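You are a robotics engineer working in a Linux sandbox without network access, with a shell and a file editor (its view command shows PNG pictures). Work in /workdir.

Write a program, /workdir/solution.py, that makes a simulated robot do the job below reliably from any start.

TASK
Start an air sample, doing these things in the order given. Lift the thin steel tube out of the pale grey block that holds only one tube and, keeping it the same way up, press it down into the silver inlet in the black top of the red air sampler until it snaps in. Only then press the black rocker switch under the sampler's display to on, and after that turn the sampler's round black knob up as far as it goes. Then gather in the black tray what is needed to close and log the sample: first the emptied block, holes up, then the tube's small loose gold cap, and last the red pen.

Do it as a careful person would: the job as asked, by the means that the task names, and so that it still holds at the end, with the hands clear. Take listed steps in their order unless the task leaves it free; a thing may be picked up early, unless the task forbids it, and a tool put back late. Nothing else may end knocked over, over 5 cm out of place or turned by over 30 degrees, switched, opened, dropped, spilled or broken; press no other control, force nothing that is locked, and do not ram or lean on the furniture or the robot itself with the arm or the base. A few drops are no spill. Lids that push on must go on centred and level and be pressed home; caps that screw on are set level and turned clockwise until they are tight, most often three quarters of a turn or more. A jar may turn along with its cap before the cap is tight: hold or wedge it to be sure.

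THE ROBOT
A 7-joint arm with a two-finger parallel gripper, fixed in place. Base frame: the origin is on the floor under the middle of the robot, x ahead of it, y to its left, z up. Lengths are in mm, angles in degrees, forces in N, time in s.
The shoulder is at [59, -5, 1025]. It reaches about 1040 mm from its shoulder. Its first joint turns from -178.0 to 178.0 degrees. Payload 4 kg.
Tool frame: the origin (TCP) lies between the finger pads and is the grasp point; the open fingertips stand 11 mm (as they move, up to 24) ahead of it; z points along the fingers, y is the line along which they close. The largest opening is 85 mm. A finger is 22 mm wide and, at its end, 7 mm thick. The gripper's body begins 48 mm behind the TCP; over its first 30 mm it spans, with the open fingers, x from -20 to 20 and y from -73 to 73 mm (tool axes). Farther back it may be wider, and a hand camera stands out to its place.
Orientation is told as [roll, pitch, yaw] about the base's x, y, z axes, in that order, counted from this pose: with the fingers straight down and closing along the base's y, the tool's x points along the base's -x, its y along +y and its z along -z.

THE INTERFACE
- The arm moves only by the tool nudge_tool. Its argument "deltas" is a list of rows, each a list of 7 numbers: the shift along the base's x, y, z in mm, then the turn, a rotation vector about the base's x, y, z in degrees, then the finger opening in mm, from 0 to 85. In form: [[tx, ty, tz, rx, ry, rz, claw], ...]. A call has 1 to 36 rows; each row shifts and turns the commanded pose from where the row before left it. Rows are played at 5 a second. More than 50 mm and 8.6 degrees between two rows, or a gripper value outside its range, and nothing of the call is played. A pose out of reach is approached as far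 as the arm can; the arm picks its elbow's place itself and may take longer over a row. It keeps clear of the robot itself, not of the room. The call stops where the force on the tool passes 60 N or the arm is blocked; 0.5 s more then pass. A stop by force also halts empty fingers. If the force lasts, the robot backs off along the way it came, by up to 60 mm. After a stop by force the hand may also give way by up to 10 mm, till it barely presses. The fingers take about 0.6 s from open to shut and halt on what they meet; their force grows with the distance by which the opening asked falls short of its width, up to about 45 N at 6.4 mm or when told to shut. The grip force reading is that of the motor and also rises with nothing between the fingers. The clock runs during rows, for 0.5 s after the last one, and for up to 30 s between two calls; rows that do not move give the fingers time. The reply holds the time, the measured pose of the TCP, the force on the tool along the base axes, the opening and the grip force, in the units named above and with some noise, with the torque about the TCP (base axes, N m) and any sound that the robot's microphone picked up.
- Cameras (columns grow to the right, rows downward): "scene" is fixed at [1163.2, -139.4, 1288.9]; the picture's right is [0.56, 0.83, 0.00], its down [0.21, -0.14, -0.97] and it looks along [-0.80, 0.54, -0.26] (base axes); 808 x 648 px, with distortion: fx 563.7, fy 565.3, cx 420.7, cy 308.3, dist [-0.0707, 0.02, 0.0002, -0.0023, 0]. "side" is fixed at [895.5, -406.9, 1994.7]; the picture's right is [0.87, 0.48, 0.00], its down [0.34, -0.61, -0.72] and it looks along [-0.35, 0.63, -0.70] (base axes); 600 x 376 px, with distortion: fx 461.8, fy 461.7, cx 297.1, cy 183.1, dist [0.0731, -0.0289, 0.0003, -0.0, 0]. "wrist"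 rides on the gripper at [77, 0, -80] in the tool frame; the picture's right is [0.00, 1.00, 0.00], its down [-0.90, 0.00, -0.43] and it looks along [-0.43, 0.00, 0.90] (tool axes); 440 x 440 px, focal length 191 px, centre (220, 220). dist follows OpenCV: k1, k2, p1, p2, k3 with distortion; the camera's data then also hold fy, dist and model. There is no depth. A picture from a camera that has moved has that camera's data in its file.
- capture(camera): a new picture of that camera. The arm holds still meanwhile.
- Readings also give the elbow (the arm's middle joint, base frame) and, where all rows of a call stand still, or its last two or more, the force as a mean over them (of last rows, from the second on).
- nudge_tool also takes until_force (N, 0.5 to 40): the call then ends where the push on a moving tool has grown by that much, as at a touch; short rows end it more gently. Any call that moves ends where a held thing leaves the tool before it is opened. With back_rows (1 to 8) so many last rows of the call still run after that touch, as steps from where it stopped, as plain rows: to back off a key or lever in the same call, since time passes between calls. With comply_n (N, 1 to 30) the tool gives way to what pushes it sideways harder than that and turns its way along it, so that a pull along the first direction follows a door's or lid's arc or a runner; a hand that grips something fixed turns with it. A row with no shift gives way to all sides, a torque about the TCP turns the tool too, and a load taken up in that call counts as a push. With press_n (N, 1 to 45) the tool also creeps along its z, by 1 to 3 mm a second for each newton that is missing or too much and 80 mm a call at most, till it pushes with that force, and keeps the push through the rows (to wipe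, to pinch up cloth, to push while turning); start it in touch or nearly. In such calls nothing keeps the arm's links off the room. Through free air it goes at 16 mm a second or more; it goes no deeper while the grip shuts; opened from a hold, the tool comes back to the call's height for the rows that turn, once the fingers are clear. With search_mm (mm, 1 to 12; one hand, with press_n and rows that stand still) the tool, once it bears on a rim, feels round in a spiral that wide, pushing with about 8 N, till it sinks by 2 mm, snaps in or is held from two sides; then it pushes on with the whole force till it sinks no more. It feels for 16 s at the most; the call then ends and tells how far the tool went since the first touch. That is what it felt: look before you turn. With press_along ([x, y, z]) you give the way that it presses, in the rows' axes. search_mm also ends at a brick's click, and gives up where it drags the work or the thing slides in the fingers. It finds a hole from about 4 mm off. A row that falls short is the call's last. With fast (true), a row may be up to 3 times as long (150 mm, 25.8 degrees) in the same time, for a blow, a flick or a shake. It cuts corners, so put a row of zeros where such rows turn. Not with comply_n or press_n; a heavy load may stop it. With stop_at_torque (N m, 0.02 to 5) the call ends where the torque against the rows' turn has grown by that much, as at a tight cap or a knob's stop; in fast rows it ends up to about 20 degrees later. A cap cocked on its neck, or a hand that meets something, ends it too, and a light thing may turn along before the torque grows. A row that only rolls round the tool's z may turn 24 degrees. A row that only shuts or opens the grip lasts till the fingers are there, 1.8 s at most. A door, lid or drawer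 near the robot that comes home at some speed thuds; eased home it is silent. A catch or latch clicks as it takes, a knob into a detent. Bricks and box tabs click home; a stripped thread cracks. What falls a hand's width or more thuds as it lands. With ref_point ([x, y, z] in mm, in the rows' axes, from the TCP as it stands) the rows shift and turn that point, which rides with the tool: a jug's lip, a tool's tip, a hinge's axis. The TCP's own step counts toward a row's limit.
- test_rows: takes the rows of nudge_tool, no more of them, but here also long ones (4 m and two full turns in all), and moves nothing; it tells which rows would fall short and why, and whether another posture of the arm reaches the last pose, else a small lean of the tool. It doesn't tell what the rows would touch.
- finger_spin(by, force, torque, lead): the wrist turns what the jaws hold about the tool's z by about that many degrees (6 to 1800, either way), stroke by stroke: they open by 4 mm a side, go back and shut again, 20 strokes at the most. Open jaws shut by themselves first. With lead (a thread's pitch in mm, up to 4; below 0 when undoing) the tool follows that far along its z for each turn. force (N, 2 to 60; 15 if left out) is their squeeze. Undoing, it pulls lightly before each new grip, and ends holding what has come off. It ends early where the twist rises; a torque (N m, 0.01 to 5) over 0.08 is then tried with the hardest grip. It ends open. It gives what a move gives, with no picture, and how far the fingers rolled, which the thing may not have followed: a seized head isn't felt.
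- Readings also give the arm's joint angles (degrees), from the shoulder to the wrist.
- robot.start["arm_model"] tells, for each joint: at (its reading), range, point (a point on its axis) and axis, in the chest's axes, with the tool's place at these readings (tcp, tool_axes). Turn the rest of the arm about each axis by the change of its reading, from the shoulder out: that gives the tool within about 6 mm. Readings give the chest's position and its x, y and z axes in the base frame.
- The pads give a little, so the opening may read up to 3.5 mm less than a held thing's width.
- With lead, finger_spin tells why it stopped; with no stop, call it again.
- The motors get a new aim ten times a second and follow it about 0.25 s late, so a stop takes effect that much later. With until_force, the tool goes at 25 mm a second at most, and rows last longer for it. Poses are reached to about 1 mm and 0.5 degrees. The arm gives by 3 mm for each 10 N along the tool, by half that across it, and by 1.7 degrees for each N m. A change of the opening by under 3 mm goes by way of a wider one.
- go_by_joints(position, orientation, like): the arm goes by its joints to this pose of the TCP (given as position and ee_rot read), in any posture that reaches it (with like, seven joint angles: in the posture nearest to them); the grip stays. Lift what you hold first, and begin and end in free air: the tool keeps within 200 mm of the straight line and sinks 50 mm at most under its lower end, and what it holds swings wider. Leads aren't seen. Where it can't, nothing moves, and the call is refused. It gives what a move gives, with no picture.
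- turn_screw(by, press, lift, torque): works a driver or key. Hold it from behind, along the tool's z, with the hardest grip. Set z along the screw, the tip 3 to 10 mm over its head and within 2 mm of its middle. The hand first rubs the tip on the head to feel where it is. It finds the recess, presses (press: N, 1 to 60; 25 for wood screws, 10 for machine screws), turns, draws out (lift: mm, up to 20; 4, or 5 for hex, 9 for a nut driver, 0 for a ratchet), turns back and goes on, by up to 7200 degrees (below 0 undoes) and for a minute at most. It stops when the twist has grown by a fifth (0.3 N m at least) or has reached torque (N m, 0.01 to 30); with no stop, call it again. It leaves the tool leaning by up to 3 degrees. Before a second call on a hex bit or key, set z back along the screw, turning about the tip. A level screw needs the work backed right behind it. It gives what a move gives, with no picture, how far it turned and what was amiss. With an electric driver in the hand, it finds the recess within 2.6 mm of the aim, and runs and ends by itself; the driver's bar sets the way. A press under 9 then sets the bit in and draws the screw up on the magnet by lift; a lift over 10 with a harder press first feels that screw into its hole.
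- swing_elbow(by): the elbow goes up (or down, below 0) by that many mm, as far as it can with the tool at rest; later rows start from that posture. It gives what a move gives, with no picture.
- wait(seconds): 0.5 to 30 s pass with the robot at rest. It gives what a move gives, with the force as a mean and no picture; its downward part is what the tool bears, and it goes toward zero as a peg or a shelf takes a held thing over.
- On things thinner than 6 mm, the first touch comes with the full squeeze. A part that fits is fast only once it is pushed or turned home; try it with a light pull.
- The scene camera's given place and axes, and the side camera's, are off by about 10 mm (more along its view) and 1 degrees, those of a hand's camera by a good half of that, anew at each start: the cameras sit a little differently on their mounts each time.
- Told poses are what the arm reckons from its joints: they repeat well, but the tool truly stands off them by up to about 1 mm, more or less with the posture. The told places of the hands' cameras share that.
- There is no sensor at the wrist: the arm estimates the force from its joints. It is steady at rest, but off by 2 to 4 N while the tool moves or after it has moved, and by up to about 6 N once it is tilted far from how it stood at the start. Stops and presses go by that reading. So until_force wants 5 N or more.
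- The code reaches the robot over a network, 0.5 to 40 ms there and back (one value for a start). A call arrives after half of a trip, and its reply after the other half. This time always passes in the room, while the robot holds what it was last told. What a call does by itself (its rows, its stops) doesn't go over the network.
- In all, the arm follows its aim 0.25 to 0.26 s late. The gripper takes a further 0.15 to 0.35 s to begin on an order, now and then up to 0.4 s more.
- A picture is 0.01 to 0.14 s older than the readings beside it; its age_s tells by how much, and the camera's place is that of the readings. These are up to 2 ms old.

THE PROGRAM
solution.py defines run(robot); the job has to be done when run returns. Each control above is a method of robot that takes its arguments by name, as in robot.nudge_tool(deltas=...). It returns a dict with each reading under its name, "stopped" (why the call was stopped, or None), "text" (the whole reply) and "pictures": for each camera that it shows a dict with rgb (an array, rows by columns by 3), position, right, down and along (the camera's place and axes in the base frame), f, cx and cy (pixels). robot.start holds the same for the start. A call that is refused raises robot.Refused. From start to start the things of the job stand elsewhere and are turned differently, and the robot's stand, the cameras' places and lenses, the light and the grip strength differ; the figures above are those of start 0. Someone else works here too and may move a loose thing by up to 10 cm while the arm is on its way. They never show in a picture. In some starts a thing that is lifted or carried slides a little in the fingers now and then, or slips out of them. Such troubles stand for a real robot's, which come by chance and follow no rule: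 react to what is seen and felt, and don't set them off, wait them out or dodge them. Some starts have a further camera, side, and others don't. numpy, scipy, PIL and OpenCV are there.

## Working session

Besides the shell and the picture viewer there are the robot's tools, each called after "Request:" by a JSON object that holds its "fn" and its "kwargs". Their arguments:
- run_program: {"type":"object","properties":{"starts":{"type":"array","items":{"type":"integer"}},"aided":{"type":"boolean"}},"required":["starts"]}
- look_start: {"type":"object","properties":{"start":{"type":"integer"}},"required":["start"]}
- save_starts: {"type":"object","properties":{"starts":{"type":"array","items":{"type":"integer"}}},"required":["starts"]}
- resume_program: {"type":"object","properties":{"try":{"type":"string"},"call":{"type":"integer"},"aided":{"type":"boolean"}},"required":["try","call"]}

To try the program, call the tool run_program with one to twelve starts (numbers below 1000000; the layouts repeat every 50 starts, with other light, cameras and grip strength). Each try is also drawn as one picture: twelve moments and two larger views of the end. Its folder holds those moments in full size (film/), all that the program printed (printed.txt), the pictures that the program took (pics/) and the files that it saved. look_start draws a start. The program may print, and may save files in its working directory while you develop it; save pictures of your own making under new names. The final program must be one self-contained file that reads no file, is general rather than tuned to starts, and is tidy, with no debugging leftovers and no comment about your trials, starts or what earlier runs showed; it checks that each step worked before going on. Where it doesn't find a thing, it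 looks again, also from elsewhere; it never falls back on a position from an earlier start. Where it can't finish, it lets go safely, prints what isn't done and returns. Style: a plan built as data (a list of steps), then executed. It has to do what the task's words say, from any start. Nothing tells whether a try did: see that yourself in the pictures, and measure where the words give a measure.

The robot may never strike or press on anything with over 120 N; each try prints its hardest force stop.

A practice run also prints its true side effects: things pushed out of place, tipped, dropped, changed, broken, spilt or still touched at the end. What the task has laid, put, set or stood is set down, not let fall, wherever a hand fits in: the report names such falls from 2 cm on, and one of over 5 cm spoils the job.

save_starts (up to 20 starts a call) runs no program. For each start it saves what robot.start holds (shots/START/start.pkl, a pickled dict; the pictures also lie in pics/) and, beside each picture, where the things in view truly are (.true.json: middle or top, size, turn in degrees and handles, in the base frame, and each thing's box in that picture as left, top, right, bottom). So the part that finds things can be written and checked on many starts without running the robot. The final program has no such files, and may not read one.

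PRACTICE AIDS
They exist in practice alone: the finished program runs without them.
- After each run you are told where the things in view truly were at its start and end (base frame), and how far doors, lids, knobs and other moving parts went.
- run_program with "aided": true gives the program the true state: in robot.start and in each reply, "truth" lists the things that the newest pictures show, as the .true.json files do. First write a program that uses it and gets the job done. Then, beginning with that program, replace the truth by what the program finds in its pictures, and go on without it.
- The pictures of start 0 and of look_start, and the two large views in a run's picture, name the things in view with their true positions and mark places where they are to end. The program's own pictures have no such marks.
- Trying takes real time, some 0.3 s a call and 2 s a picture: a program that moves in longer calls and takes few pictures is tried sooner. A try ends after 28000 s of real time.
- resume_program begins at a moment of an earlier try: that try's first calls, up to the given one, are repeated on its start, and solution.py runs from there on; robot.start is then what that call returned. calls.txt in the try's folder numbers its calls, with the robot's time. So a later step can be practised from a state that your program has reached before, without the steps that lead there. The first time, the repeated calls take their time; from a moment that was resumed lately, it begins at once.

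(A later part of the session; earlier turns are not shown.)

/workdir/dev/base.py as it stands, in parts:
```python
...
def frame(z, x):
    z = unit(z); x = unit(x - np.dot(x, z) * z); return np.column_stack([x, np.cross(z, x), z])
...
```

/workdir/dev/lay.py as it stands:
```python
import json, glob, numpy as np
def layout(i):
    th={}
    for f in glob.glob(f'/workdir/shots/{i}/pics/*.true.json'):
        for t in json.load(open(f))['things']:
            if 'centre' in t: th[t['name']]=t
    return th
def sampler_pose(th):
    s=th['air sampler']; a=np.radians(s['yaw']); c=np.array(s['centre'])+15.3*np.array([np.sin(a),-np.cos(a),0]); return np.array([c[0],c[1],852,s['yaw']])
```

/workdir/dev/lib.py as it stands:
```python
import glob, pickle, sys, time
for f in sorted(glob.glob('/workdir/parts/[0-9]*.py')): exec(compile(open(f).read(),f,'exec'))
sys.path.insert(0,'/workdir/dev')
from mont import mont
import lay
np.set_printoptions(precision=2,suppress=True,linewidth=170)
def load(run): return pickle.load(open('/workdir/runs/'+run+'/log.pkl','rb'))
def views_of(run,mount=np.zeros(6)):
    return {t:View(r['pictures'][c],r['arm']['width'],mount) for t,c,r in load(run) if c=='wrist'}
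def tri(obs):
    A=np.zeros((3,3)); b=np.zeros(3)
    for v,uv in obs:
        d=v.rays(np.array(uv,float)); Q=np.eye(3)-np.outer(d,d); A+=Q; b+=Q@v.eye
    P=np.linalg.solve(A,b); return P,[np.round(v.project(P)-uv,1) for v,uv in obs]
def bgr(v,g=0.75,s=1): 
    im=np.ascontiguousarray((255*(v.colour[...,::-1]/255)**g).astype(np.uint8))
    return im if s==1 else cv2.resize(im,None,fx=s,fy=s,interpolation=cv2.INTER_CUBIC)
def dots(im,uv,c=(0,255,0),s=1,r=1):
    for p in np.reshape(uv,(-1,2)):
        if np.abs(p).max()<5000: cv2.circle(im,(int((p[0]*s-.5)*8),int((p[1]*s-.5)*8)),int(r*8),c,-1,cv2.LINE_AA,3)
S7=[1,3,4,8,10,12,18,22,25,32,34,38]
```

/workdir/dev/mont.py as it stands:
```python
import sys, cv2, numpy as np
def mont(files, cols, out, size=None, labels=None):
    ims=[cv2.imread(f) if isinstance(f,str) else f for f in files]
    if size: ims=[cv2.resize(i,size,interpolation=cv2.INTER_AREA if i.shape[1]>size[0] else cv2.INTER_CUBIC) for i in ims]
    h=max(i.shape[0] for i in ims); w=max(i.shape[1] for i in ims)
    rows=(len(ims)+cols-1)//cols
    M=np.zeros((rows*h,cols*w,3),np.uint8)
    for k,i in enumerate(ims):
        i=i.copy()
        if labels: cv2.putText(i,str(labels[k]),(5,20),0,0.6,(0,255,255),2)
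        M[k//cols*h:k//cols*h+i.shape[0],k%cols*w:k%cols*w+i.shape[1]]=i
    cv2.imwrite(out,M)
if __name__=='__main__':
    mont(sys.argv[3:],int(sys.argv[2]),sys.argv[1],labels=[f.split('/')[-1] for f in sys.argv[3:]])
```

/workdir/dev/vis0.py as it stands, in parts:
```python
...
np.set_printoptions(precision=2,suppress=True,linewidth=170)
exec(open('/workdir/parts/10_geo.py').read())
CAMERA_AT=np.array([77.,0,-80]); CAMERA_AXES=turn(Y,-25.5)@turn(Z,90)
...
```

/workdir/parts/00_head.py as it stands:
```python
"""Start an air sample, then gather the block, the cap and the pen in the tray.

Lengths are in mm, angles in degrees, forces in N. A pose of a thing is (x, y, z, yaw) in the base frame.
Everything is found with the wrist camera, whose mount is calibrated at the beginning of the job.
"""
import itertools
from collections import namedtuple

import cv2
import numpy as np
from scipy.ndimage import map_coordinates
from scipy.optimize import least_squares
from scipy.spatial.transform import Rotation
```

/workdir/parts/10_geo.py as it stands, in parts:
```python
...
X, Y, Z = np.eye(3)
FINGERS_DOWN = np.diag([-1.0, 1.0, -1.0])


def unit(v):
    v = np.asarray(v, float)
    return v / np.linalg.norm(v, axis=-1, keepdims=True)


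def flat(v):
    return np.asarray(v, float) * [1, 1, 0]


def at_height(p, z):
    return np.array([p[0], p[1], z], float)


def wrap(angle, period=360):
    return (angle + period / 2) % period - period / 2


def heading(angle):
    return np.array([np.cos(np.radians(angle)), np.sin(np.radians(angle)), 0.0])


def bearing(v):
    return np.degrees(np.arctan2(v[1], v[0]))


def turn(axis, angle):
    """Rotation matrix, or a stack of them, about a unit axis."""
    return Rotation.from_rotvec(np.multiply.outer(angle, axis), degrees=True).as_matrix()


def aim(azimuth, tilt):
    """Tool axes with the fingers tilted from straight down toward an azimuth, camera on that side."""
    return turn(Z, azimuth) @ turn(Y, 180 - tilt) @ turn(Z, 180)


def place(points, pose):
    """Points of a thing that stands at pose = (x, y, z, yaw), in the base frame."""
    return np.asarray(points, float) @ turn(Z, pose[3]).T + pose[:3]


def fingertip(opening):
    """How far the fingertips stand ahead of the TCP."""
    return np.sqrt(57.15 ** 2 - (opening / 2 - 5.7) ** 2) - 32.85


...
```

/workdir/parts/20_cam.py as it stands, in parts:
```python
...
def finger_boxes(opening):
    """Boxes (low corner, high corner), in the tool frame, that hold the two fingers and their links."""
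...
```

View /workdir/runs/008_start25/film.png

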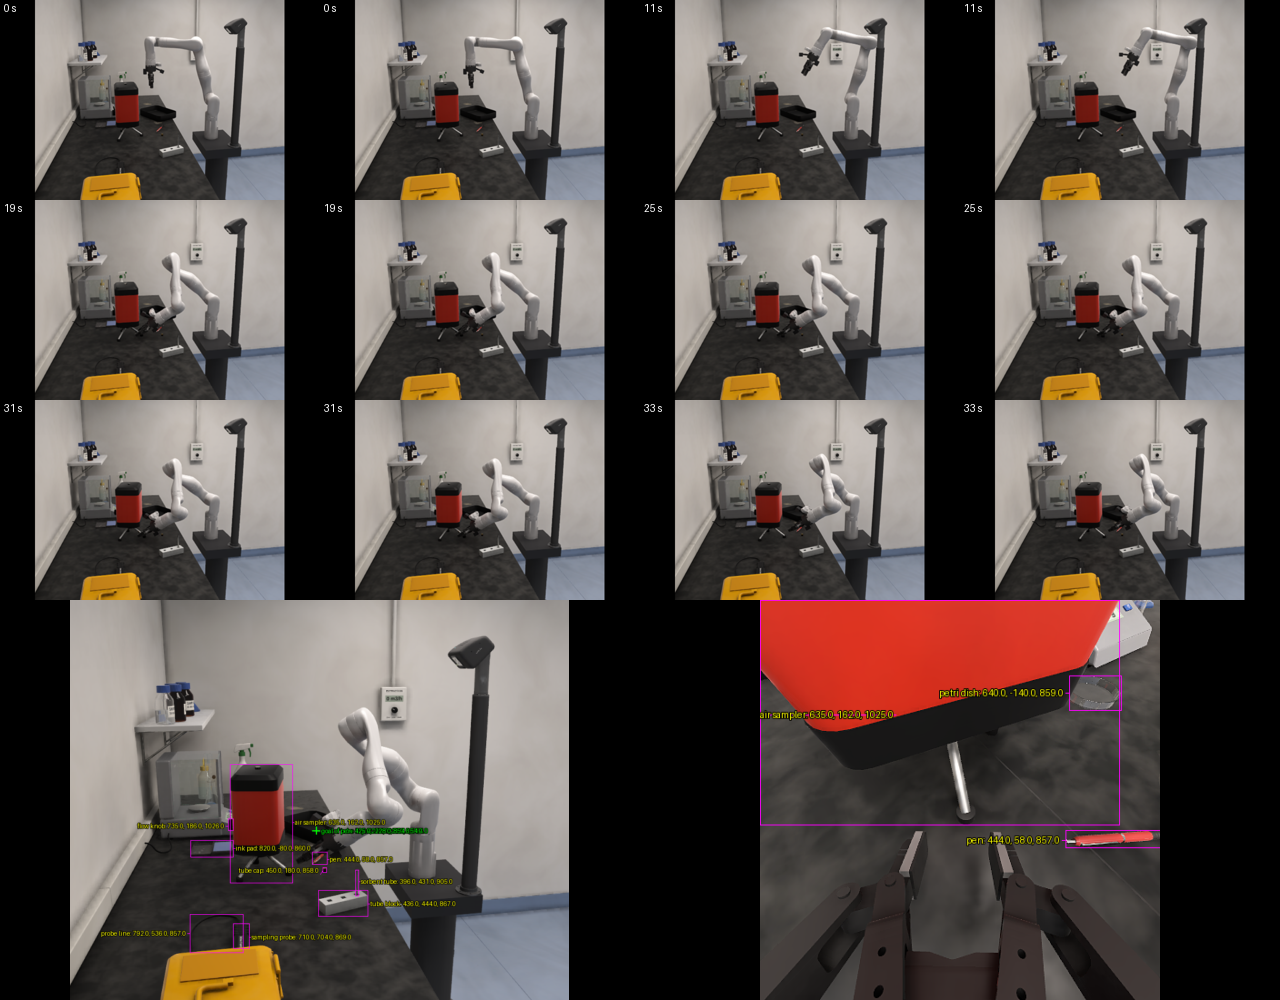

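```bash
cd /workdir && python - <<'E'
s=open('parts/00_head.py').read()
s=s.replace('import itertools\n','import functools\nimport itertools\n')
s=s.replace('''import Rotation

''','''import Rotation


class Trouble(Exception):
    """A step did not go as it should."""

''')
open('parts/00_head.py','w').write(s)
s=open('parts/10_geo.py').read()
s=s.replace('''FINGERS_DOWN = np.diag([-1.0, 1.0, -1.0])
''','''FINGERS_DOWN = np.diag([-1.0, 1.0, -1.0])


class Tool(namedtuple("Tool", "at axes")):
    """A pose of the tool, or a stack of them: the TCP and the tool's axes as columns."""

    def shifted(self, by):
        return Tool(self.at + by, self.axes)

    def backed(self, distance):
        return self.shifted(-distance * self.axes[..., 2])

    def turned(self, axis, angle, about):
        rotation = turn(axis, angle)
        return Tool(about + rotation @ (self.at - about), rotation @ self.axes)

    def placed(self, pose):
        """From the frame of a thing that stands at a pose to the base frame."""
        return Tool(place(self.at, pose), turn(Z, pose[3]) @ self.axes)

    def within(self, pose):
        """From the base frame to that of a thing."""
        return Tool(local(self.at, pose), turn(Z, -pose[3]) @ self.axes)

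    def carries(self, points):
        return self.at[..., None, :] + points @ np.swapaxes(self.axes, -1, -2)
''')
s=s.replace('''def fingertip(opening):''','''def local(points, pose):
    return (points - pose[:3]) @ turn(Z, pose[3])


def twist(start, end):
    """The rotation vector that takes one set of axes to another."""
    return Rotation.from_matrix(end @ np.swapaxes(start, -1, -2)).as_rotvec(degrees=True)


def glide(poses, step, angle):
    """The stack of tool poses along straight lines through the given ones, at most step and angle apart."""
    points, axes = [poses[0].at[None]], [poses[0].axes[None]]
    for start, end in zip(poses, poses[1:]):
        shift, spin = end.at - start.at, twist(start.axes, end.axes)
        count = int(max(np.linalg.norm(shift) / step, np.linalg.norm(spin) / angle)) + 1
        shares = np.arange(1, count + 1) / count
        points.append(start.at + np.outer(shares, shift))
        axes.append(turn(spin, shares) @ start.axes)
    return Tool(np.vstack(points), np.vstack(axes))


def fingertip(opening):''')
s=s.replace('"""Rotation matrix, or a stack of them, about a unit axis."""','"""Rotation matrix, or a stack of them, about an axis."""')
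open('parts/10_geo.py','w').write(s)
E
cat > parts/40_room.py <<'E'
# ---------------------------------------------------------------- keeping clear

SHOULDER = np.array([60.0, 0.0, 1025.0])
UPPER_ARM, FOREARM, HAND = 420.8, 314.3, 309.4
BACK_LEG = 77.0

# part: (the thing it belongs to, upright prisms as (x, y, half x, half y, corner radius, bottom, top) in its frame)
SOLIDS = {
    "stand": ("robot", [(60, 0, 60, 60, 60, 700, 1075), (-58, 160, 30, 30, 30, 700, 1500), (-13, 177, 55, 95, 20, 1495, 1570)]),
    "body": ("sampler", [(0, 0, 99.2, 70.5, 24, 98, 340)]),
    "knob": ("sampler", [(40, -78, 17, 9, 0, 157, 191)]),
    "rocker": ("sampler", [(-50, -76, 12, 8, 0, 154, 194)]),
    "legs": ("sampler", [(*heading(BACK_LEG + third)[:2] * radius, 12, 12, 12, 82 - radius, 106 - radius)
                         for third in (0, 120, 240) for radius in (90, 68, 46)]),
    "tube": ("tube", [(0, 0, 6, 6, 6, 0, 95)]),
    "block": ("block", [(0, 0, 65, 21, 0, 0, 30)]),
    "cap": ("cap", [(0, 0, 6.5, 6.5, 6.5, 0, 12)]),
    "pen": ("pen", [(21.6, 0, 71, 6, 0, 0, 10)]),
    "tray": ("tray", [(0, side * 90, 128, 3, 0, 0, 50) for side in (-1, 1)] + [(side * 125, 0, 3, 93, 0, 0, 50) for side in (-1, 1)]),
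}
# How far round each thing the bench is taken to be free of other tall things.
ELBOW_ROOM = {"sampler": 300, "block": 190, "tray": 170, "cap": 130, "pen": 130, "tube": 130}

# A piece of a planned path: tool poses, the fingers' opening, the least clearance, the parts that may be
# touched, and points (tool frame) of what is held.
Stretch = namedtuple("Stretch", "poses opening margin touching load", defaults=(2.0, (), ()))
TRANSIT = 18.0


def box_points(box, spacing):
    """Points along the twelve edges of a box."""
    lines = [np.linspace(low, high, int(abs(high - low) / spacing) + 2) for low, high in np.transpose(box)]
    points = np.array(list(itertools.product(*lines)))
    return points[(np.isclose(points, box[0]) | np.isclose(points, box[1])).sum(1) >= 2]


def box_of(name):
    x, y, half_x, half_y, _, bottom, top = SOLIDS[name][1][0]
    return np.array([[x - half_x, y - half_y, bottom], [x + half_x, y + half_y, top]])


@functools.lru_cache(maxsize=None)
def hand_spheres(opening):
    """Spheres (x, y, z, radius) in the tool frame that stand for the hand, from the fingertips to the wrist."""
    boxes = [(box, spacing, 0) for box, spacing in zip(finger_boxes(opening), (9, 14, 18) * 2)] + [
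        ([[-53, -16, -126], [-30, 16, -88]], 20, 3), ([[62, -15, -122], [97, 15, -78]], 20, 3),
        ([[30, -45, -170], [78, 45, -142]], 25, 3)]
    spheres = [[*point, radius] for box, spacing, radius in boxes for point in box_points(box, spacing)]
    return np.array(spheres + [[0, 0, z, 42] for z in range(-120, -290, -24)] + [[0, 0, -HAND, 64]])


def elbow_place(wrist, swivel):
    """Where the elbow is for a place of the wrist, swung by an angle from its highest place."""
    distance = np.linalg.norm(wrist - SHOULDER, axis=-1, keepdims=True)
    out = (wrist - SHOULDER) / distance
    along = (UPPER_ARM ** 2 - FOREARM ** 2 + distance ** 2) / (2 * distance)
    up = unit(Z - out * out[..., 2:])
    aside = up * np.cos(np.radians(swivel)) + np.cross(out, up) * np.sin(np.radians(swivel))
    return SHOULDER + out * along + aside * np.sqrt(np.maximum(UPPER_ARM ** 2 - along ** 2, 1))


def ease(tool):
    """How far within the arm's reach tool poses are: 0 at the limit, 1 with room to spare."""
    wrist = tool.backed(HAND).at
    distance = np.linalg.norm(wrist - SHOULDER, axis=-1)
    straight = np.max([np.sum(unit(wrist - elbow_place(wrist, swivel)) * tool.axes[..., 2], -1) for swivel in (-35, 0, 35)], 0)
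    bend = np.degrees(np.arccos(np.clip(straight, -1, 1)))
    return np.minimum(np.min([(726 - distance) / 80, (distance - 255) / 60, (113 - bend) / 25], 0), 1)


class Room:
    """The poses of the things as last seen, and the free space between them."""

    def __init__(self, things=()):
        self.things = dict(things, robot=np.zeros(4))

    def free_space(self, points):
        """How deep points lie in the space that is near the robot, near a thing of the job or high above the bench."""
        def radius(centre):
            return np.hypot(points[..., 0] - centre[0], points[..., 1] - centre[1])

        depths = [(630 if "sampler" in self.things else 470) - radius(SHOULDER),
                  np.minimum(points[..., 2] - BENCH - 360, 790 - radius(SHOULDER))]
        depths += [ELBOW_ROOM[name] - radius(pose) for name, pose in self.things.items() if name in ELBOW_ROOM]
        return np.minimum(np.max(depths, 0), points[..., 2] - BENCH)

    def clearance(self, points, radii, touching=()):
        """The least gap between spheres and the room, for each set of them."""
        gaps = self.free_space(points)
        for part, (owner, prisms) in SOLIDS.items():
            if owner not in self.things or part in touching:
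                continue
            inside = local(points, self.things[owner])
            reach = max(np.hypot(x, y) + np.hypot(half_x, half_y) for x, y, half_x, half_y, *_ in prisms) + 30 + radii
            near = (np.hypot(inside[..., 0], inside[..., 1]) < reach) & (inside[..., 2] < max(p[-1] for p in prisms) + 30 + radii)
            xs, ys, zs = inside[near].T
            for x, y, half_x, half_y, corner, bottom, top in prisms:
                dx, dy = np.abs(xs - x) - half_x + corner, np.abs(ys - y) - half_y + corner
                level = np.hypot(np.maximum(dx, 0), np.maximum(dy, 0)) + np.minimum(np.maximum(dx, dy), 0) - corner
                upright = np.maximum(bottom - zs, zs - top)
                gap = np.hypot(np.maximum(level, 0), np.maximum(upright, 0)) + np.minimum(np.maximum(level, upright), 0)
                gaps[near] = np.minimum(gaps[near], gap)
        return (gaps - radii).min(-1)

    def hand_gaps(self, tool, stretch):
        spheres = hand_spheres(round(stretch.opening))
        if len(stretch.load):
            spheres = np.vstack([spheres, np.column_stack([stretch.load, np.zeros(len(stretch.load))])])
        return self.clearance(tool.carries(spheres[:, :3]), spheres[:, 3], stretch.touching)

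    def admits(self, start, stretches):
        """A quick test of a path with the hand alone."""
        paths = []
        for stretch in stretches:
            paths.append(glide([start, *stretch.poses], 20, 8))
            start = stretch.poses[-1]
        return (all(ease(path).min() > 0 for path in paths)
                and all(roomy(self.hand_gaps(path, stretch), stretch.margin) for path, stretch in zip(paths, stretches)))


def roomy(gaps, margin):
    """Whether a path keeps its margin; it may begin and end closer to things, if it gets clear of them."""
    ramp = 1.5 * np.arange(len(gaps)) - 1
    wanted = np.min([np.full(len(gaps), margin), gaps[0] + ramp, max(gaps[-1], min(margin, 6) + 1) + ramp[::-1]], 0)
    return bool(np.all(gaps >= wanted))


E
cat > parts/50_arm.py <<'E'
# ---------------------------------------------------------------- the arm

class Chain:
    """The arm's kinematics, to rehearse moves before they are made."""

    def __init__(self, start):
        model, chest = start["arm_model"], np.array(start["chest position"])
        self.rest, self.limits = np.array(model["at"]), np.array(model["range"]) + [3, -3]
        self.pivots, self.hinges = np.array(model["point"]) + chest, unit(model["axis"])
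        self.tool = Tool(np.array(model["tcp"]) + chest, Rotation.from_matrix(np.transpose(model["tool_axes"])).as_matrix())
        self.cross = np.cross(np.eye(3), self.hinges[:, None])

    def forward(self, joints):
        """The tool's pose, and the joints' pivots and hinges, for one posture or a stack of them."""
        angles = np.radians(joints - self.rest)[..., None, None]
        steps = np.eye(3) + np.sin(angles) * self.cross + (1 - np.cos(angles)) * (self.cross @ self.cross)
        links = np.diff(np.vstack([self.pivots, self.tool.at]), axis=0)
        turned = np.stack(list(itertools.accumulate(np.moveaxis(steps, -3, 0), np.matmul)), -3)
        spans = (turned @ links[..., None])[..., 0]
        ends = self.pivots[0] + np.cumsum(spans, -2)
        return Tool(ends[..., -1, :], turned[..., -1, :, :] @ self.tool.axes), ends - spans, (turned @ self.hinges[..., None])[..., 0]

    def follow(self, joints, path, rounds=2):
        """The postures along a stack of tool poses, with the least joint motion, or None where the arm can't follow."""
        postures = []
        for at, axes in zip(*path):
            before = joints
            for _ in range(rounds):
                tool, pivots, hinges = self.forward(joints)
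                error = np.r_[(at - tool.at) / 1000, np.cross(tool.axes.T, axes.T).sum(0) / 2]
                jacobian = np.hstack([np.cross(hinges, tool.at - pivots) / 1000, hinges])
                joints = joints + np.degrees(jacobian @ np.linalg.solve(jacobian.T @ jacobian + 1e-5 * np.eye(6), error))
            beyond = np.maximum(self.limits[:, 0] - joints, joints - self.limits[:, 1])
            nearing = np.abs(joints - self.limits.mean(1)) > np.abs(before - self.limits.mean(1)) + 0.5
            if np.abs(error).max() > 0.004 or np.abs(joints - before).max() > 15 or np.any((beyond > 3) | (beyond > 0) & nearing):
                return None
            postures.append(joints)
        return np.array(postures)

    def postures(self, tool):
        """Postures that put the tool at a pose, those with a high elbow first."""
        def variants(axes):
            first, middle, last = Rotation.from_matrix(axes).as_euler("ZYZ", degrees=True)
            return wrap(np.array([[first, middle, last], [first + 180, -middle, last + 180]]))

        wrist = tool.backed(HAND).at
        for swivel in (0, 20, -20, 40, -40):
            elbow = elbow_place(wrist, swivel)
            upper, fore = unit(elbow - SHOULDER), unit(wrist - elbow)
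            hinge = unit(np.cross(upper, fore))
            shoulder = min(variants(np.column_stack([np.cross(hinge, upper), hinge, upper])), key=lambda angles: abs(angles[2]))
            wrists = variants(np.array([np.cross(hinge, fore), hinge, fore]) @ tool.axes @ turn(Z, 180))
            for angles in sorted(wrists, key=lambda angles: abs(angles[0]) + abs(angles[2])):
                guess = np.r_[shoulder * [1, 1, -1], np.degrees(np.arccos(upper @ fore)), angles * [-1, 1, -1]]
                found = self.follow(guess, Tool(tool.at[None], tool.axes[None]), 4)
                if found is not None and self.allows(found[0]):
                    yield found[0]

    def allows(self, joints):
        return np.all((joints > self.limits[:, 0]) & (joints < self.limits[:, 1]))

    def gaps(self, room, postures, stretch):
        """The clearance of the hand and of the links in each posture."""
        tool, pivots, _ = self.forward(postures)
        shares = np.linspace(0.45, 2, 12)[:, None]
        shoulder, elbow, wrist = (pivots[:, None, joint] for joint in (1, 3, 5))
        links = shoulder + np.minimum(shares, 1) * (elbow - shoulder) + np.maximum(shares - 1, 0) * (wrist - elbow)
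        return np.minimum(room.hand_gaps(tool, stretch), room.clearance(links, 55.0))

    def rehearse(self, room, joints, stretches):
        """The posture at the end of a path, or None if the arm can't follow it or comes too close to something."""
        for stretch in stretches:
            postures = self.follow(joints, glide([self.forward(joints)[0], *stretch.poses], 14, 4))
            if postures is None or not roomy(self.gaps(room, postures, stretch), stretch.margin):
                return None
            joints = postures[-1]
        return joints

    def route(self, room, start, goal, opening, random):
        """Postures through which the joints can go straight from one posture to another, or None."""
        stretch = Stretch((), opening)

        def clear(a, b):
            return roomy(self.gaps(room, np.linspace(a, b, int(np.abs((b - a) * [3, 3, 2, 2, 1, 1, 0.5]).max() / 4) + 2), stretch), TRANSIT)

        if clear(start, goal):
            return [goal]
        trees = [[[start]], [[goal]]]
        for side in [0, 1] * 70:
            branch = trees[side][random.integers(len(trees[side])) * random.integers(2)]
            via = branch[-1] + random.normal([0, -18, 0, -5, 0, 0, 0], [12, 12, 8, 15, 15, 20, 10])
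            if not (self.allows(via) and self.gaps(room, via[None], stretch)[0] > TRANSIT and clear(branch[-1], via)):
                continue
            trees[side].append(branch + [via])
            for other in trees[1 - side][:-4:-1]:
                if clear(via, other[-1]):
                    whole = branch + [via] + other[::-1]
                    return (whole[::-1] if side else whole)[1:]
        return None


class Arm:
    """The robot's arm, with the pose that it was last told and its last readings."""

    def __init__(self, robot, room):
        self.robot, self.room, self.chain = robot, room, Chain(robot.start)
        self.random = np.random.default_rng(0)
        self.opening, self.sounds = 85.0, []
        self.note(robot.start)
        self.told = self.tool

    def note(self, reply):
        self.tool = Tool(np.array(reply["position"], float),
                         Rotation.from_euler("xyz", reply["ee_rot"], degrees=True).as_matrix() @ FINGERS_DOWN)
        self.joints, self.width, self.stopped = np.array(reply["joint angles"], float), reply["width"], reply["stopped"]
        self.sounds += [line for line in reply["text"].splitlines() if line.startswith("heard")]

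    def heard(self, sound):
        return any(sound in line for line in self.sounds)

    def rows(self, poses, step, angle):
        path = glide([self.told, *poses], step, angle)
        shifts, spins = np.diff(path.at, axis=0), twist(path.axes[:-1], path.axes[1:])
        return np.column_stack([shifts, spins, np.full(len(shifts), self.opening)]).tolist()

    def move(self, *poses, step=35, angle=7, **limits):
        """Move through poses. With a limit on force or torque, tell whether that ended the move."""
        rows = self.rows(poses, step, angle)
        for first in range(0, len(rows), 36):
            self.note(self.robot.nudge_tool(deltas=rows[first:first + 36], **limits))
            if self.stopped:
                break
        short = np.linalg.norm(self.tool.at - poses[-1].at) > 10 or np.linalg.norm(twist(self.tool.axes, poses[-1].axes)) > 6
        self.told = self.tool if self.stopped or short else poses[-1]
        if limits and self.stopped and "as was asked" in self.stopped:
            return True
        if self.stopped or short:
            raise Trouble(self.stopped or "the arm fell short of its goal")
        return False

    def grip(self, opening):
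        """Open or shut the fingers, and return the width at which they halt."""
        self.opening = float(opening)
        self.note(self.robot.nudge_tool(deltas=[[0, 0, 0, 0, 0, 0, self.opening]] * 2))
        if self.stopped:
            self.told = self.tool
        return self.width

    def can(self, stretches, joints=None):
        return self.chain.rehearse(self.room, self.joints if joints is None else joints, stretches) is not None

    def in_reach(self, poses):
        rows = self.rows(poses, 1000, 60)
        return len(rows) > 36 or "fall short" not in self.robot.test_rows(deltas=rows)["text"]

    def swing(self, route):
        """Go by the joints through postures, in pieces so short that the way between them is known."""
        for goal in route:
            pieces = int(np.abs(goal - self.joints)[:6].max() / 45) + 1
            for joints in np.linspace(self.joints, goal, pieces + 1)[1:]:
                tool = self.chain.forward(joints)[0]
                angles = Rotation.from_matrix(tool.axes @ FINGERS_DOWN).as_euler("xyz", degrees=True)
                try:
                    self.note(self.robot.go_by_joints(position=tool.at.tolist(), orientation=angles.tolist(), like=joints.tolist()))
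                except self.robot.Refused:
                    return False
                self.told = self.tool if self.stopped else tool
                if self.stopped:
                    raise Trouble(self.stopped)
                if np.abs(self.joints - joints).max() > 20:
                    return False
        return True

    def go(self, start, stretches=()):
        """Take the empty hand to a pose, in a posture from which it can follow a path. Tell whether it got there."""
        transit = Stretch([start], self.opening, TRANSIT)
        if not self.room.admits(start, [transit, *stretches]) or self.room.hand_gaps(start, transit) < 8:
            return False
        if self.can([transit, *stretches]) and self.in_reach([start]):
            self.move(start)
            if self.can(stretches):
                return True
        usable = (joints for joints in self.chain.postures(start)
                  if self.chain.gaps(self.room, joints[None], transit)[0] > 8 and self.can(stretches, joints))
        for joints in itertools.islice(usable, 3):
            route = self.chain.route(self.room, self.joints, joints, self.opening, self.random)
            if route and self.swing(route) and self.can(stretches):
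                return True
        return False


E
cat > dev/t15.py <<'E'
exec(open('dev/lib.py').read())
st=pickle.load(open('shots/1/start.pkl','rb')); ch=Chain(st); room=Room()
print(ch.forward(np.array(st['joint angles']))[0], st['position'], len(hand_spheres(85)))
T=Tool(np.array([400,200,1280.]),aim(30,32)); t=time.time()
for q in ch.postures(T): print(q, ch.forward(q)[0].at-T.at, ch.gaps(room,q[None],Stretch((),85)))
print(time.time()-t)
q=next(ch.postures(T)); t=time.time(); print(ch.rehearse(room,q,[Stretch([Tool(np.array([400,-50,1280.]),aim(-5,32))],85,18)]),time.time()-t)
L=load('007_start1'); A={t:r['arm'] for t,c,r in L}
for a,b in (('ov-5','ov35'),('ov35','ov70'),('ov70','s0'),('s0','s1'),('b0','c0'),('c0','p0'),('p0','t0')):
    qa,qb=np.array(A[a]['joint angles']),np.array(A[b]['joint angles']); P=ch.follow(qa,glide([ch.forward(qa)[0],ch.forward(qb)[0]],14,4))
    print(a,b,qb,P[-1]-qb if P is not None else None, Room({'sampler':np.array([5000,0,0,0.])}).clearance(ch.forward(P)[1][:,3:6],55.).min())
E
python dev/t15.py
```

```text
Tool(at=array([ 373.37,  -12.51, 1129.16]), axes=array([[-1.,  0.,  0.],
       [ 0.,  1., -0.],
       [-0., -0., -1.]])) [373.8, -12.1, 1129.2] 273
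[30.73 -9.11  0.23 80.14  0.3  76.98 -0.47] [ 0. -0.  0.] [38.97]
[ 85.99 -14.26  37.29  81.1   17.9   79.28 -15.65] [-0. -0. -0.] [63.18]
[  85.99  -14.27   37.16   81.11 -162.05  -79.31  164.22] [-0. -0. -0.] [63.18]
[-24.98 -11.87 -38.48  79.17 -15.55  78.91  13.79] [-0. -0. -0.] [-8.3]
[ -24.98  -11.88  -38.58   79.12  164.48  -78.95 -166.32] [-0. -0. -0.] [-8.38]
[113.09 -22.06  46.62  81.29  33.48  85.46 -28.9 ] [-0. -0. -0.] [63.18]
[ 113.05  -22.05   46.48   81.33 -146.52  -85.49  151.  ] [-0. -0. -0.] [63.18]
[-53.53 -19.3  -48.95  78.98 -31.12  84.91  27.4 ] [-0. -0. -0.] [-27.51]
[ -53.55  -19.32  -49.02   78.9   148.88  -84.96 -152.69] [-0. -0. -0.] [-27.66]
0.012959480285644531
[ 17.1  -17.2   16.13  85.09   7.64  79.5   -4.55] 0.005888462066650391
ov-5 ov35 [ 10.9 -17.8 -12.2  85.4 -10.   80.5  10.1] [-0.17 -0.01 -0.08 -0.   -0.07  0.01  0.07] 22.49677887821143
ov35 ov70 [ 62.9 -17.4  -3.8  85.5  -2.6  79.9   3.2] [-38.66  -2.54 -18.65  -0.48 -16.49   3.26  16.8 ] -40.379656684509875
ov70 s0 [55.6 -1.2  1.9 98.4 -4.4 13.1  4.4] [ 2.39 -0.07  2.33  0.06  0.34 -0.01 -0.3 ] -9.309716153371994
s0 s1 [ 39.9  13.7  -7.5  85.2 -28.2  13.1  31.8] [ 3.47 -0.2   4.54  0.13 -4.89  0.56  4.08] 39.906407867366
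b0 c0 [ 52.6  11.  -12.6 117.9   5.8  26.1  -5.2] [ 0.51 -0.04  0.6   0.02 -0.32 -0.01  0.3 ] 29.036271655850925
c0 p0 [ 46.5  15.9  -8.6 106.6   4.9  32.9  -4.4] [ 0.33 -0.03  0.42  0.01 -0.25 -0.01  0.22] 42.81813138159279
p0 t0 [ 28.8   1.4   2.1 111.2  -0.4  42.4   0.5] [ 0.81 -0.02  0.83  0.02 -0.04  0.    0.04] 48.87110690530638
```

```bash
cd /workdir && ls . parts dev runs && cat parts/00_head.py parts/10_geo.py parts/20_cam.py
```

```text
.:
dev
parts
pics
runs
shots
solution.py
start0

dev:
a.png
b.png
ba.py
base.py
c.png
crop.py
e1.py
e2.py
e3.py
e4.py
e5.py
e6.py
f2.png
f3.png
kin.py
lay.py
lib.py
m0.npy
m1.npy
m7.pkl
mont.py
multi.py
reach.py
s0.pkl
showlog.py
summ.py
t.py
t10.py
t11.py
t12.py
t13.py
t14.py
t15.py
t2.py
t3.py
t4.py
t5.py
t6.py
t7.py
t8.py
t9.py
vis0.py

parts:
00_head.py
10_geo.py
20_cam.py
30_find.py
40_room.py
50_arm.py

runs:
003_start0
004_start0
005_start0
006_start25
007_start1
007_start10
007_start12
007_start18
007_start22
007_start25
007_start3
007_start32
007_start34
007_start38
007_start4
007_start8
008_start25
009_start0
"""Start an air sample, then gather the block, the cap and the pen in the tray.

Lengths are in mm, angles in degrees, forces in N. A pose of a thing is (x, y, z, yaw) in the base frame.
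Everything is found with the wrist camera, whose mount is calibrated at the beginning of the job.
"""
import functools
import itertools
from collections import namedtuple

import cv2
import numpy as np
from scipy.ndimage import map_coordinates
from scipy.optimize import least_squares
from scipy.spatial.transform import Rotation


class Trouble(Exception):
    """A step did not go as it should."""


# ---------------------------------------------------------------- geometry

X, Y, Z = np.eye(3)
FINGERS_DOWN = np.diag([-1.0, 1.0, -1.0])


class Tool(namedtuple("Tool", "at axes")):
    """A pose of the tool, or a stack of them: the TCP and the tool's axes as columns."""

    def shifted(self, by):
        return Tool(self.at + by, self.axes)

    def backed(self, distance):
        return self.shifted(-distance * self.axes[..., 2])

    def turned(self, axis, angle, about):
        rotation = turn(axis, angle)
        return Tool(about + rotation @ (self.at - about), rotation @ self.axes)

    def placed(self, pose):
        """From the frame of a thing that stands at a pose to the base frame."""
        return Tool(place(self.at, pose), turn(Z, pose[3]) @ self.axes)

    def within(self, pose):
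        """From the base frame to that of a thing."""
        return Tool(local(self.at, pose), turn(Z, -pose[3]) @ self.axes)

    def carries(self, points):
        return self.at[..., None, :] + points @ np.swapaxes(self.axes, -1, -2)


def unit(v):
    v = np.asarray(v, float)
    return v / np.linalg.norm(v, axis=-1, keepdims=True)


def flat(v):
    return np.asarray(v, float) * [1, 1, 0]


def at_height(p, z):
    return np.array([p[0], p[1], z], float)


def wrap(angle, period=360):
    return (angle + period / 2) % period - period / 2


def heading(angle):
    return np.array([np.cos(np.radians(angle)), np.sin(np.radians(angle)), 0.0])


def bearing(v):
    return np.degrees(np.arctan2(v[1], v[0]))


def turn(axis, angle):
    """Rotation matrix, or a stack of them, about an axis."""
    return Rotation.from_rotvec(np.multiply.outer(angle, axis), degrees=True).as_matrix()


def aim(azimuth, tilt):
    """Tool axes with the fingers tilted from straight down toward an azimuth, camera on that side."""
    return turn(Z, azimuth) @ turn(Y, 180 - tilt) @ turn(Z, 180)


def place(points, pose):
    """Points of a thing that stands at pose = (x, y, z, yaw), in the base frame."""
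    return np.asarray(points, float) @ turn(Z, pose[3]).T + pose[:3]


def local(points, pose):
    return (points - pose[:3]) @ turn(Z, pose[3])


def twist(start, end):
    """The rotation vector that takes one set of axes to another."""
    return Rotation.from_matrix(end @ np.swapaxes(start, -1, -2)).as_rotvec(degrees=True)


def glide(poses, step, angle):
    """The stack of tool poses along straight lines through the given ones, at most step and angle apart."""
    points, axes = [poses[0].at[None]], [poses[0].axes[None]]
    for start, end in zip(poses, poses[1:]):
        shift, spin = end.at - start.at, twist(start.axes, end.axes)
        count = int(max(np.linalg.norm(shift) / step, np.linalg.norm(spin) / angle)) + 1
        shares = np.arange(1, count + 1) / count
        points.append(start.at + np.outer(shares, shift))
        axes.append(turn(spin, shares) @ start.axes)
    return Tool(np.vstack(points), np.vstack(axes))


def fingertip(opening):
    """How far the fingertips stand ahead of the TCP."""
    return np.sqrt(57.15 ** 2 - (opening / 2 - 5.7) ** 2) - 32.85


def outline(corners, spacing, margin=0.12):
    """Samples along a flat convex polygon: rows of (point, direction along it, direction inward)."""
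    corners = np.asarray(corners, float)
    rows = []
    for a, b in zip(corners, np.roll(corners, -1, 0)):
        along, inward = unit(b - a), corners.mean(0) - a
        inward = unit(inward - along * (inward @ along))
        count = max(2, round(np.linalg.norm(b - a) / spacing))
        rows += [(a + (b - a) * share, along, inward) for share in np.linspace(margin, 1 - margin, count)]
    return np.array(rows)


def rectangle(half_x, half_y, z, x=0.0):
    return [[x - half_x, -half_y, z], [x + half_x, -half_y, z], [x + half_x, half_y, z], [x - half_x, half_y, z]]


def hexagon(across_flats, z):
    return [heading(angle) * across_flats / np.sqrt(3) + Z * z for angle in range(0, 360, 60)]


def placed_edges(edges, pose):
    moved = edges @ turn(Z, pose[3]).T
    moved[:, 0] += pose[:3]
    return moved


# ---------------------------------------------------------------- the hand and its camera

CAMERA_AT = np.array([77.0, 0.0, -80.0])
CAMERA_AXES = turn(Y, -25.5) @ turn(Z, 90)


def finger_boxes(opening):
    """Boxes (low corner, high corner), in the tool frame, that hold the two fingers and their links."""
    tip, inner = fingertip(opening), opening / 2
    left = np.array([[[-11, inner, tip - 38], [11, inner + 7.5, tip]],
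                     [[-14, inner, tip - 55], [14, inner + 14, tip - 22]],
                     [[-20, max(inner - 14, 0), -105], [20, min(73, inner + 45), tip - 48]]])
    return np.vstack([left, left * [1, -1, 1]])


def corners_of(box):
    return np.array(list(itertools.product(*np.transpose(box))), float)


def sample(image, pixels):
    return map_coordinates(image, [pixels[..., 1] - 0.5, pixels[..., 0] - 0.5], order=1, mode="nearest")


class View:
    """A picture of the wrist camera, with the camera's place corrected by the mount's error."""

    def __init__(self, picture, opening, mount):
        self.colour = cv2.GaussianBlur(picture["rgb"].astype(np.float32), (0, 0), 0.7)
        self.grey = self.colour.mean(2)
        red, green, blue = np.moveaxis(self.colour, 2, 0)
        self.redness = red - np.maximum(green, blue)
        self.goldness = np.minimum(red, green) - blue
        self.focal, self.centre = picture["f"], np.array([picture["cx"], picture["cy"]])
        told = np.column_stack([picture["right"], picture["down"], picture["along"]])
        self.told_eye, self.told_axes = np.array(picture["position"], float), Rotation.from_matrix(told).as_matrix()
        self.tool_axes = self.told_axes @ CAMERA_AXES.T
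        self.tcp = self.told_eye - self.tool_axes @ CAMERA_AT
        self.opening = opening
        self.remount(mount)
        self.mask_hand()

    def remount(self, mount):
        self.eye = self.told_eye + self.told_axes @ mount[:3]
        self.axes = self.told_axes @ Rotation.from_rotvec(mount[3:6], degrees=True).as_matrix()

    def from_tool(self, points):
        return points @ self.tool_axes.T + self.tcp

    def project(self, points):
        seen = (points - self.eye) @ self.axes
        return seen[..., :2] / np.maximum(seen[..., 2:], 1.0) * self.focal + self.centre

    def rays(self, pixels):
        plane = (np.asarray(pixels, float) - self.centre) / self.focal
        return unit(np.concatenate([plane, np.ones_like(plane[..., :1])], -1)) @ self.axes.T

    def on_level(self, pixels, z):
        rays = self.rays(pixels)
        return self.eye + rays * (z - self.eye[2]) / np.minimum(rays[..., 2:], -1e-3)

    def mask_hand(self):
        """Mark the pixels that the hand does not hide as free."""
        hidden = np.zeros(self.grey.shape, np.uint8)
        for box in [*finger_boxes(self.opening), [[-30, -45, -110], [24, 45, -50]]]:
            pixels = self.project(self.from_tool(corners_of(box)))
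            cv2.fillConvexPoly(hidden, cv2.convexHull(np.clip(pixels, -5000, 5000).astype(np.int32)), 1)
        hidden[[0, -1]] = hidden[:, [0, -1]] = 1
        self.free = 1 - cv2.dilate(hidden, np.ones((3, 3), np.uint8)).astype(np.float32)

    def shows(self, pixels):
        return sample(self.free, pixels) > 0.99

    def across(self, edges):
        """Pixels of edge samples, and the directions in the picture from their dark to their bright side."""
        pixels = self.project(edges[..., 0, :])
        along = self.project(edges[..., 0, :] + 0.2 * edges[..., 1, :]) - pixels
        normal = along[..., ::-1] * [1, -1] / (np.linalg.norm(along, axis=-1, keepdims=True) + 1e-9)
        bright = self.project(edges[..., 0, :] + 0.2 * edges[..., 2, :]) - pixels
        return pixels, normal * np.sign(np.sum(bright * normal, -1, keepdims=True))

    def trace(self, image, edges, reach):
        """The steepest rise of the image within reach pixels of each edge sample: place, direction, height."""
        pixels, normal = self.across(edges)
        offsets = np.arange(-reach - 1, reach + 1.01, 0.25)
        profile = sample(image, pixels[:, None] + offsets[:, None] * normal[:, None])
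        rise = profile[:, 4:] - profile[:, :-4]
        best = np.argmax(rise[:, 2:-2], 1) + 2
        before, peak, after = np.take_along_axis(rise, best[:, None] + [-2, 0, 2], 1).T
        shift = offsets[2:-2][best] + 0.5 * np.clip(0.5 * (before - after) / np.minimum(before - 2 * peak + after, -1e-6), -1, 1)
        return pixels + shift[:, None] * normal, normal, peak


def pad_edges(opening):
    """Edges of the pale strips on the sides of the finger pads, in the tool frame."""
    near, far, tip = opening / 2 + 1.42, opening / 2 + 6.61, fingertip(opening) - 3.08
    strip = np.array([[11, near, tip], [11, far, tip], [11, far, tip - 33.93], [11, near, tip - 33.93]])
    return np.vstack([outline(strip * [1, side, 1], 3, margin=0.25) for side in (-1, 1)])


def pads_seen(view):
    edges = pad_edges(view.opening) @ view.tool_axes.T
    edges[:, 0] += view.tcp
    return edges


def shared_features(views):
    """Pairs of views with the pixels of the features that both show."""
    sift = cv2.SIFT_create(1500, contrastThreshold=0.01, enable_precise_upscale=True)
    found = []
    for view in views:
        mask = cv2.erode(view.free.astype(np.uint8), np.ones((13, 13), np.uint8))
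        points, looks = sift.detectAndCompute((255 * (view.grey / 255) ** 0.6).astype(np.uint8), mask)
        if len(points) > 20:
            found.append((view, np.array([point.pt for point in points]) + 0.5, looks))
    for (a, pixels_a, looks_a), (b, pixels_b, looks_b) in itertools.combinations(found, 2):
        pairs = [(best.queryIdx, best.trainIdx) for best, second in cv2.BFMatcher().knnMatch(looks_a, looks_b, k=2)
                 if best.distance < 0.75 * second.distance]
        if len(pairs) >= 8 and np.linalg.norm(a.eye - b.eye) > 30:
            first, second = np.transpose(pairs)
            yield a, b, pixels_a[first], pixels_b[second]


def ray_gap(a, b, pixels_a, pixels_b):
    """By how many pixels the two rays to each shared feature miss each other."""
    base, rays_a, rays_b = unit(b.eye - a.eye), a.rays(pixels_a), b.rays(pixels_b)
    plane_a, plane_b = np.cross(base, rays_a), np.cross(base, rays_b)
    return a.focal * np.sum(plane_a * rays_b, 1) / np.sqrt(np.sum(plane_a ** 2 + plane_b ** 2, 1))


def calibrate(views):
    """The mount's error (shift and turn in camera axes), from the pads and from features seen twice."""
    def remount(mount):
        for view in views:
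            view.remount(mount)

    steps = np.arange(-18.0, 18.1)
    shifts = np.array(list(itertools.product(steps, steps, steps)))
    remount(np.zeros(6))
    edges = pads_seen(views[0])
    normal = views[0].across(edges)[1]
    down, right = np.gradient(cv2.GaussianBlur(np.mean([np.log(view.grey + 10) for view in views], 0), (0, 0), 1.0))
    column, row = np.moveaxis(views[0].project(edges[:, 0] - (shifts @ views[0].told_axes.T)[:, None]).astype(int), -1, 0)
    rise = right[row, column] * normal[:, 0] + down[row, column] * normal[:, 1]
    mount = np.r_[shifts[np.argmax(np.clip(rise, -0.05, 0.12).mean(1))], 0, 0, 0]
    remount(mount)
    for view in views:
        view.mask_hand()
    features = list(shared_features(views))
    for reach, slack in ((2.5, 8), (1.5, 2), (1.5, 1)):
        remount(mount)
        pads = [(view, pads_seen(view), *view.trace(view.grey, pads_seen(view), reach)) for view in views]
        fits = [np.abs(ray_gap(*pair)) < slack for pair in features]

        def errors(guess):
            remount(guess)
            return np.concatenate(
                [np.sum((view.project(edges[:, 0]) - pixels) * normal, 1)[peak > 2] for view, edges, pixels, normal, peak in pads]
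                + [ray_gap(*pair)[fit] for pair, fit in zip(features, fits)] + [guess[3:] * 0.3])

        mount = least_squares(errors, mount, loss="cauchy", f_scale=slack / 4).x
    remount(mount)
    return mount
```

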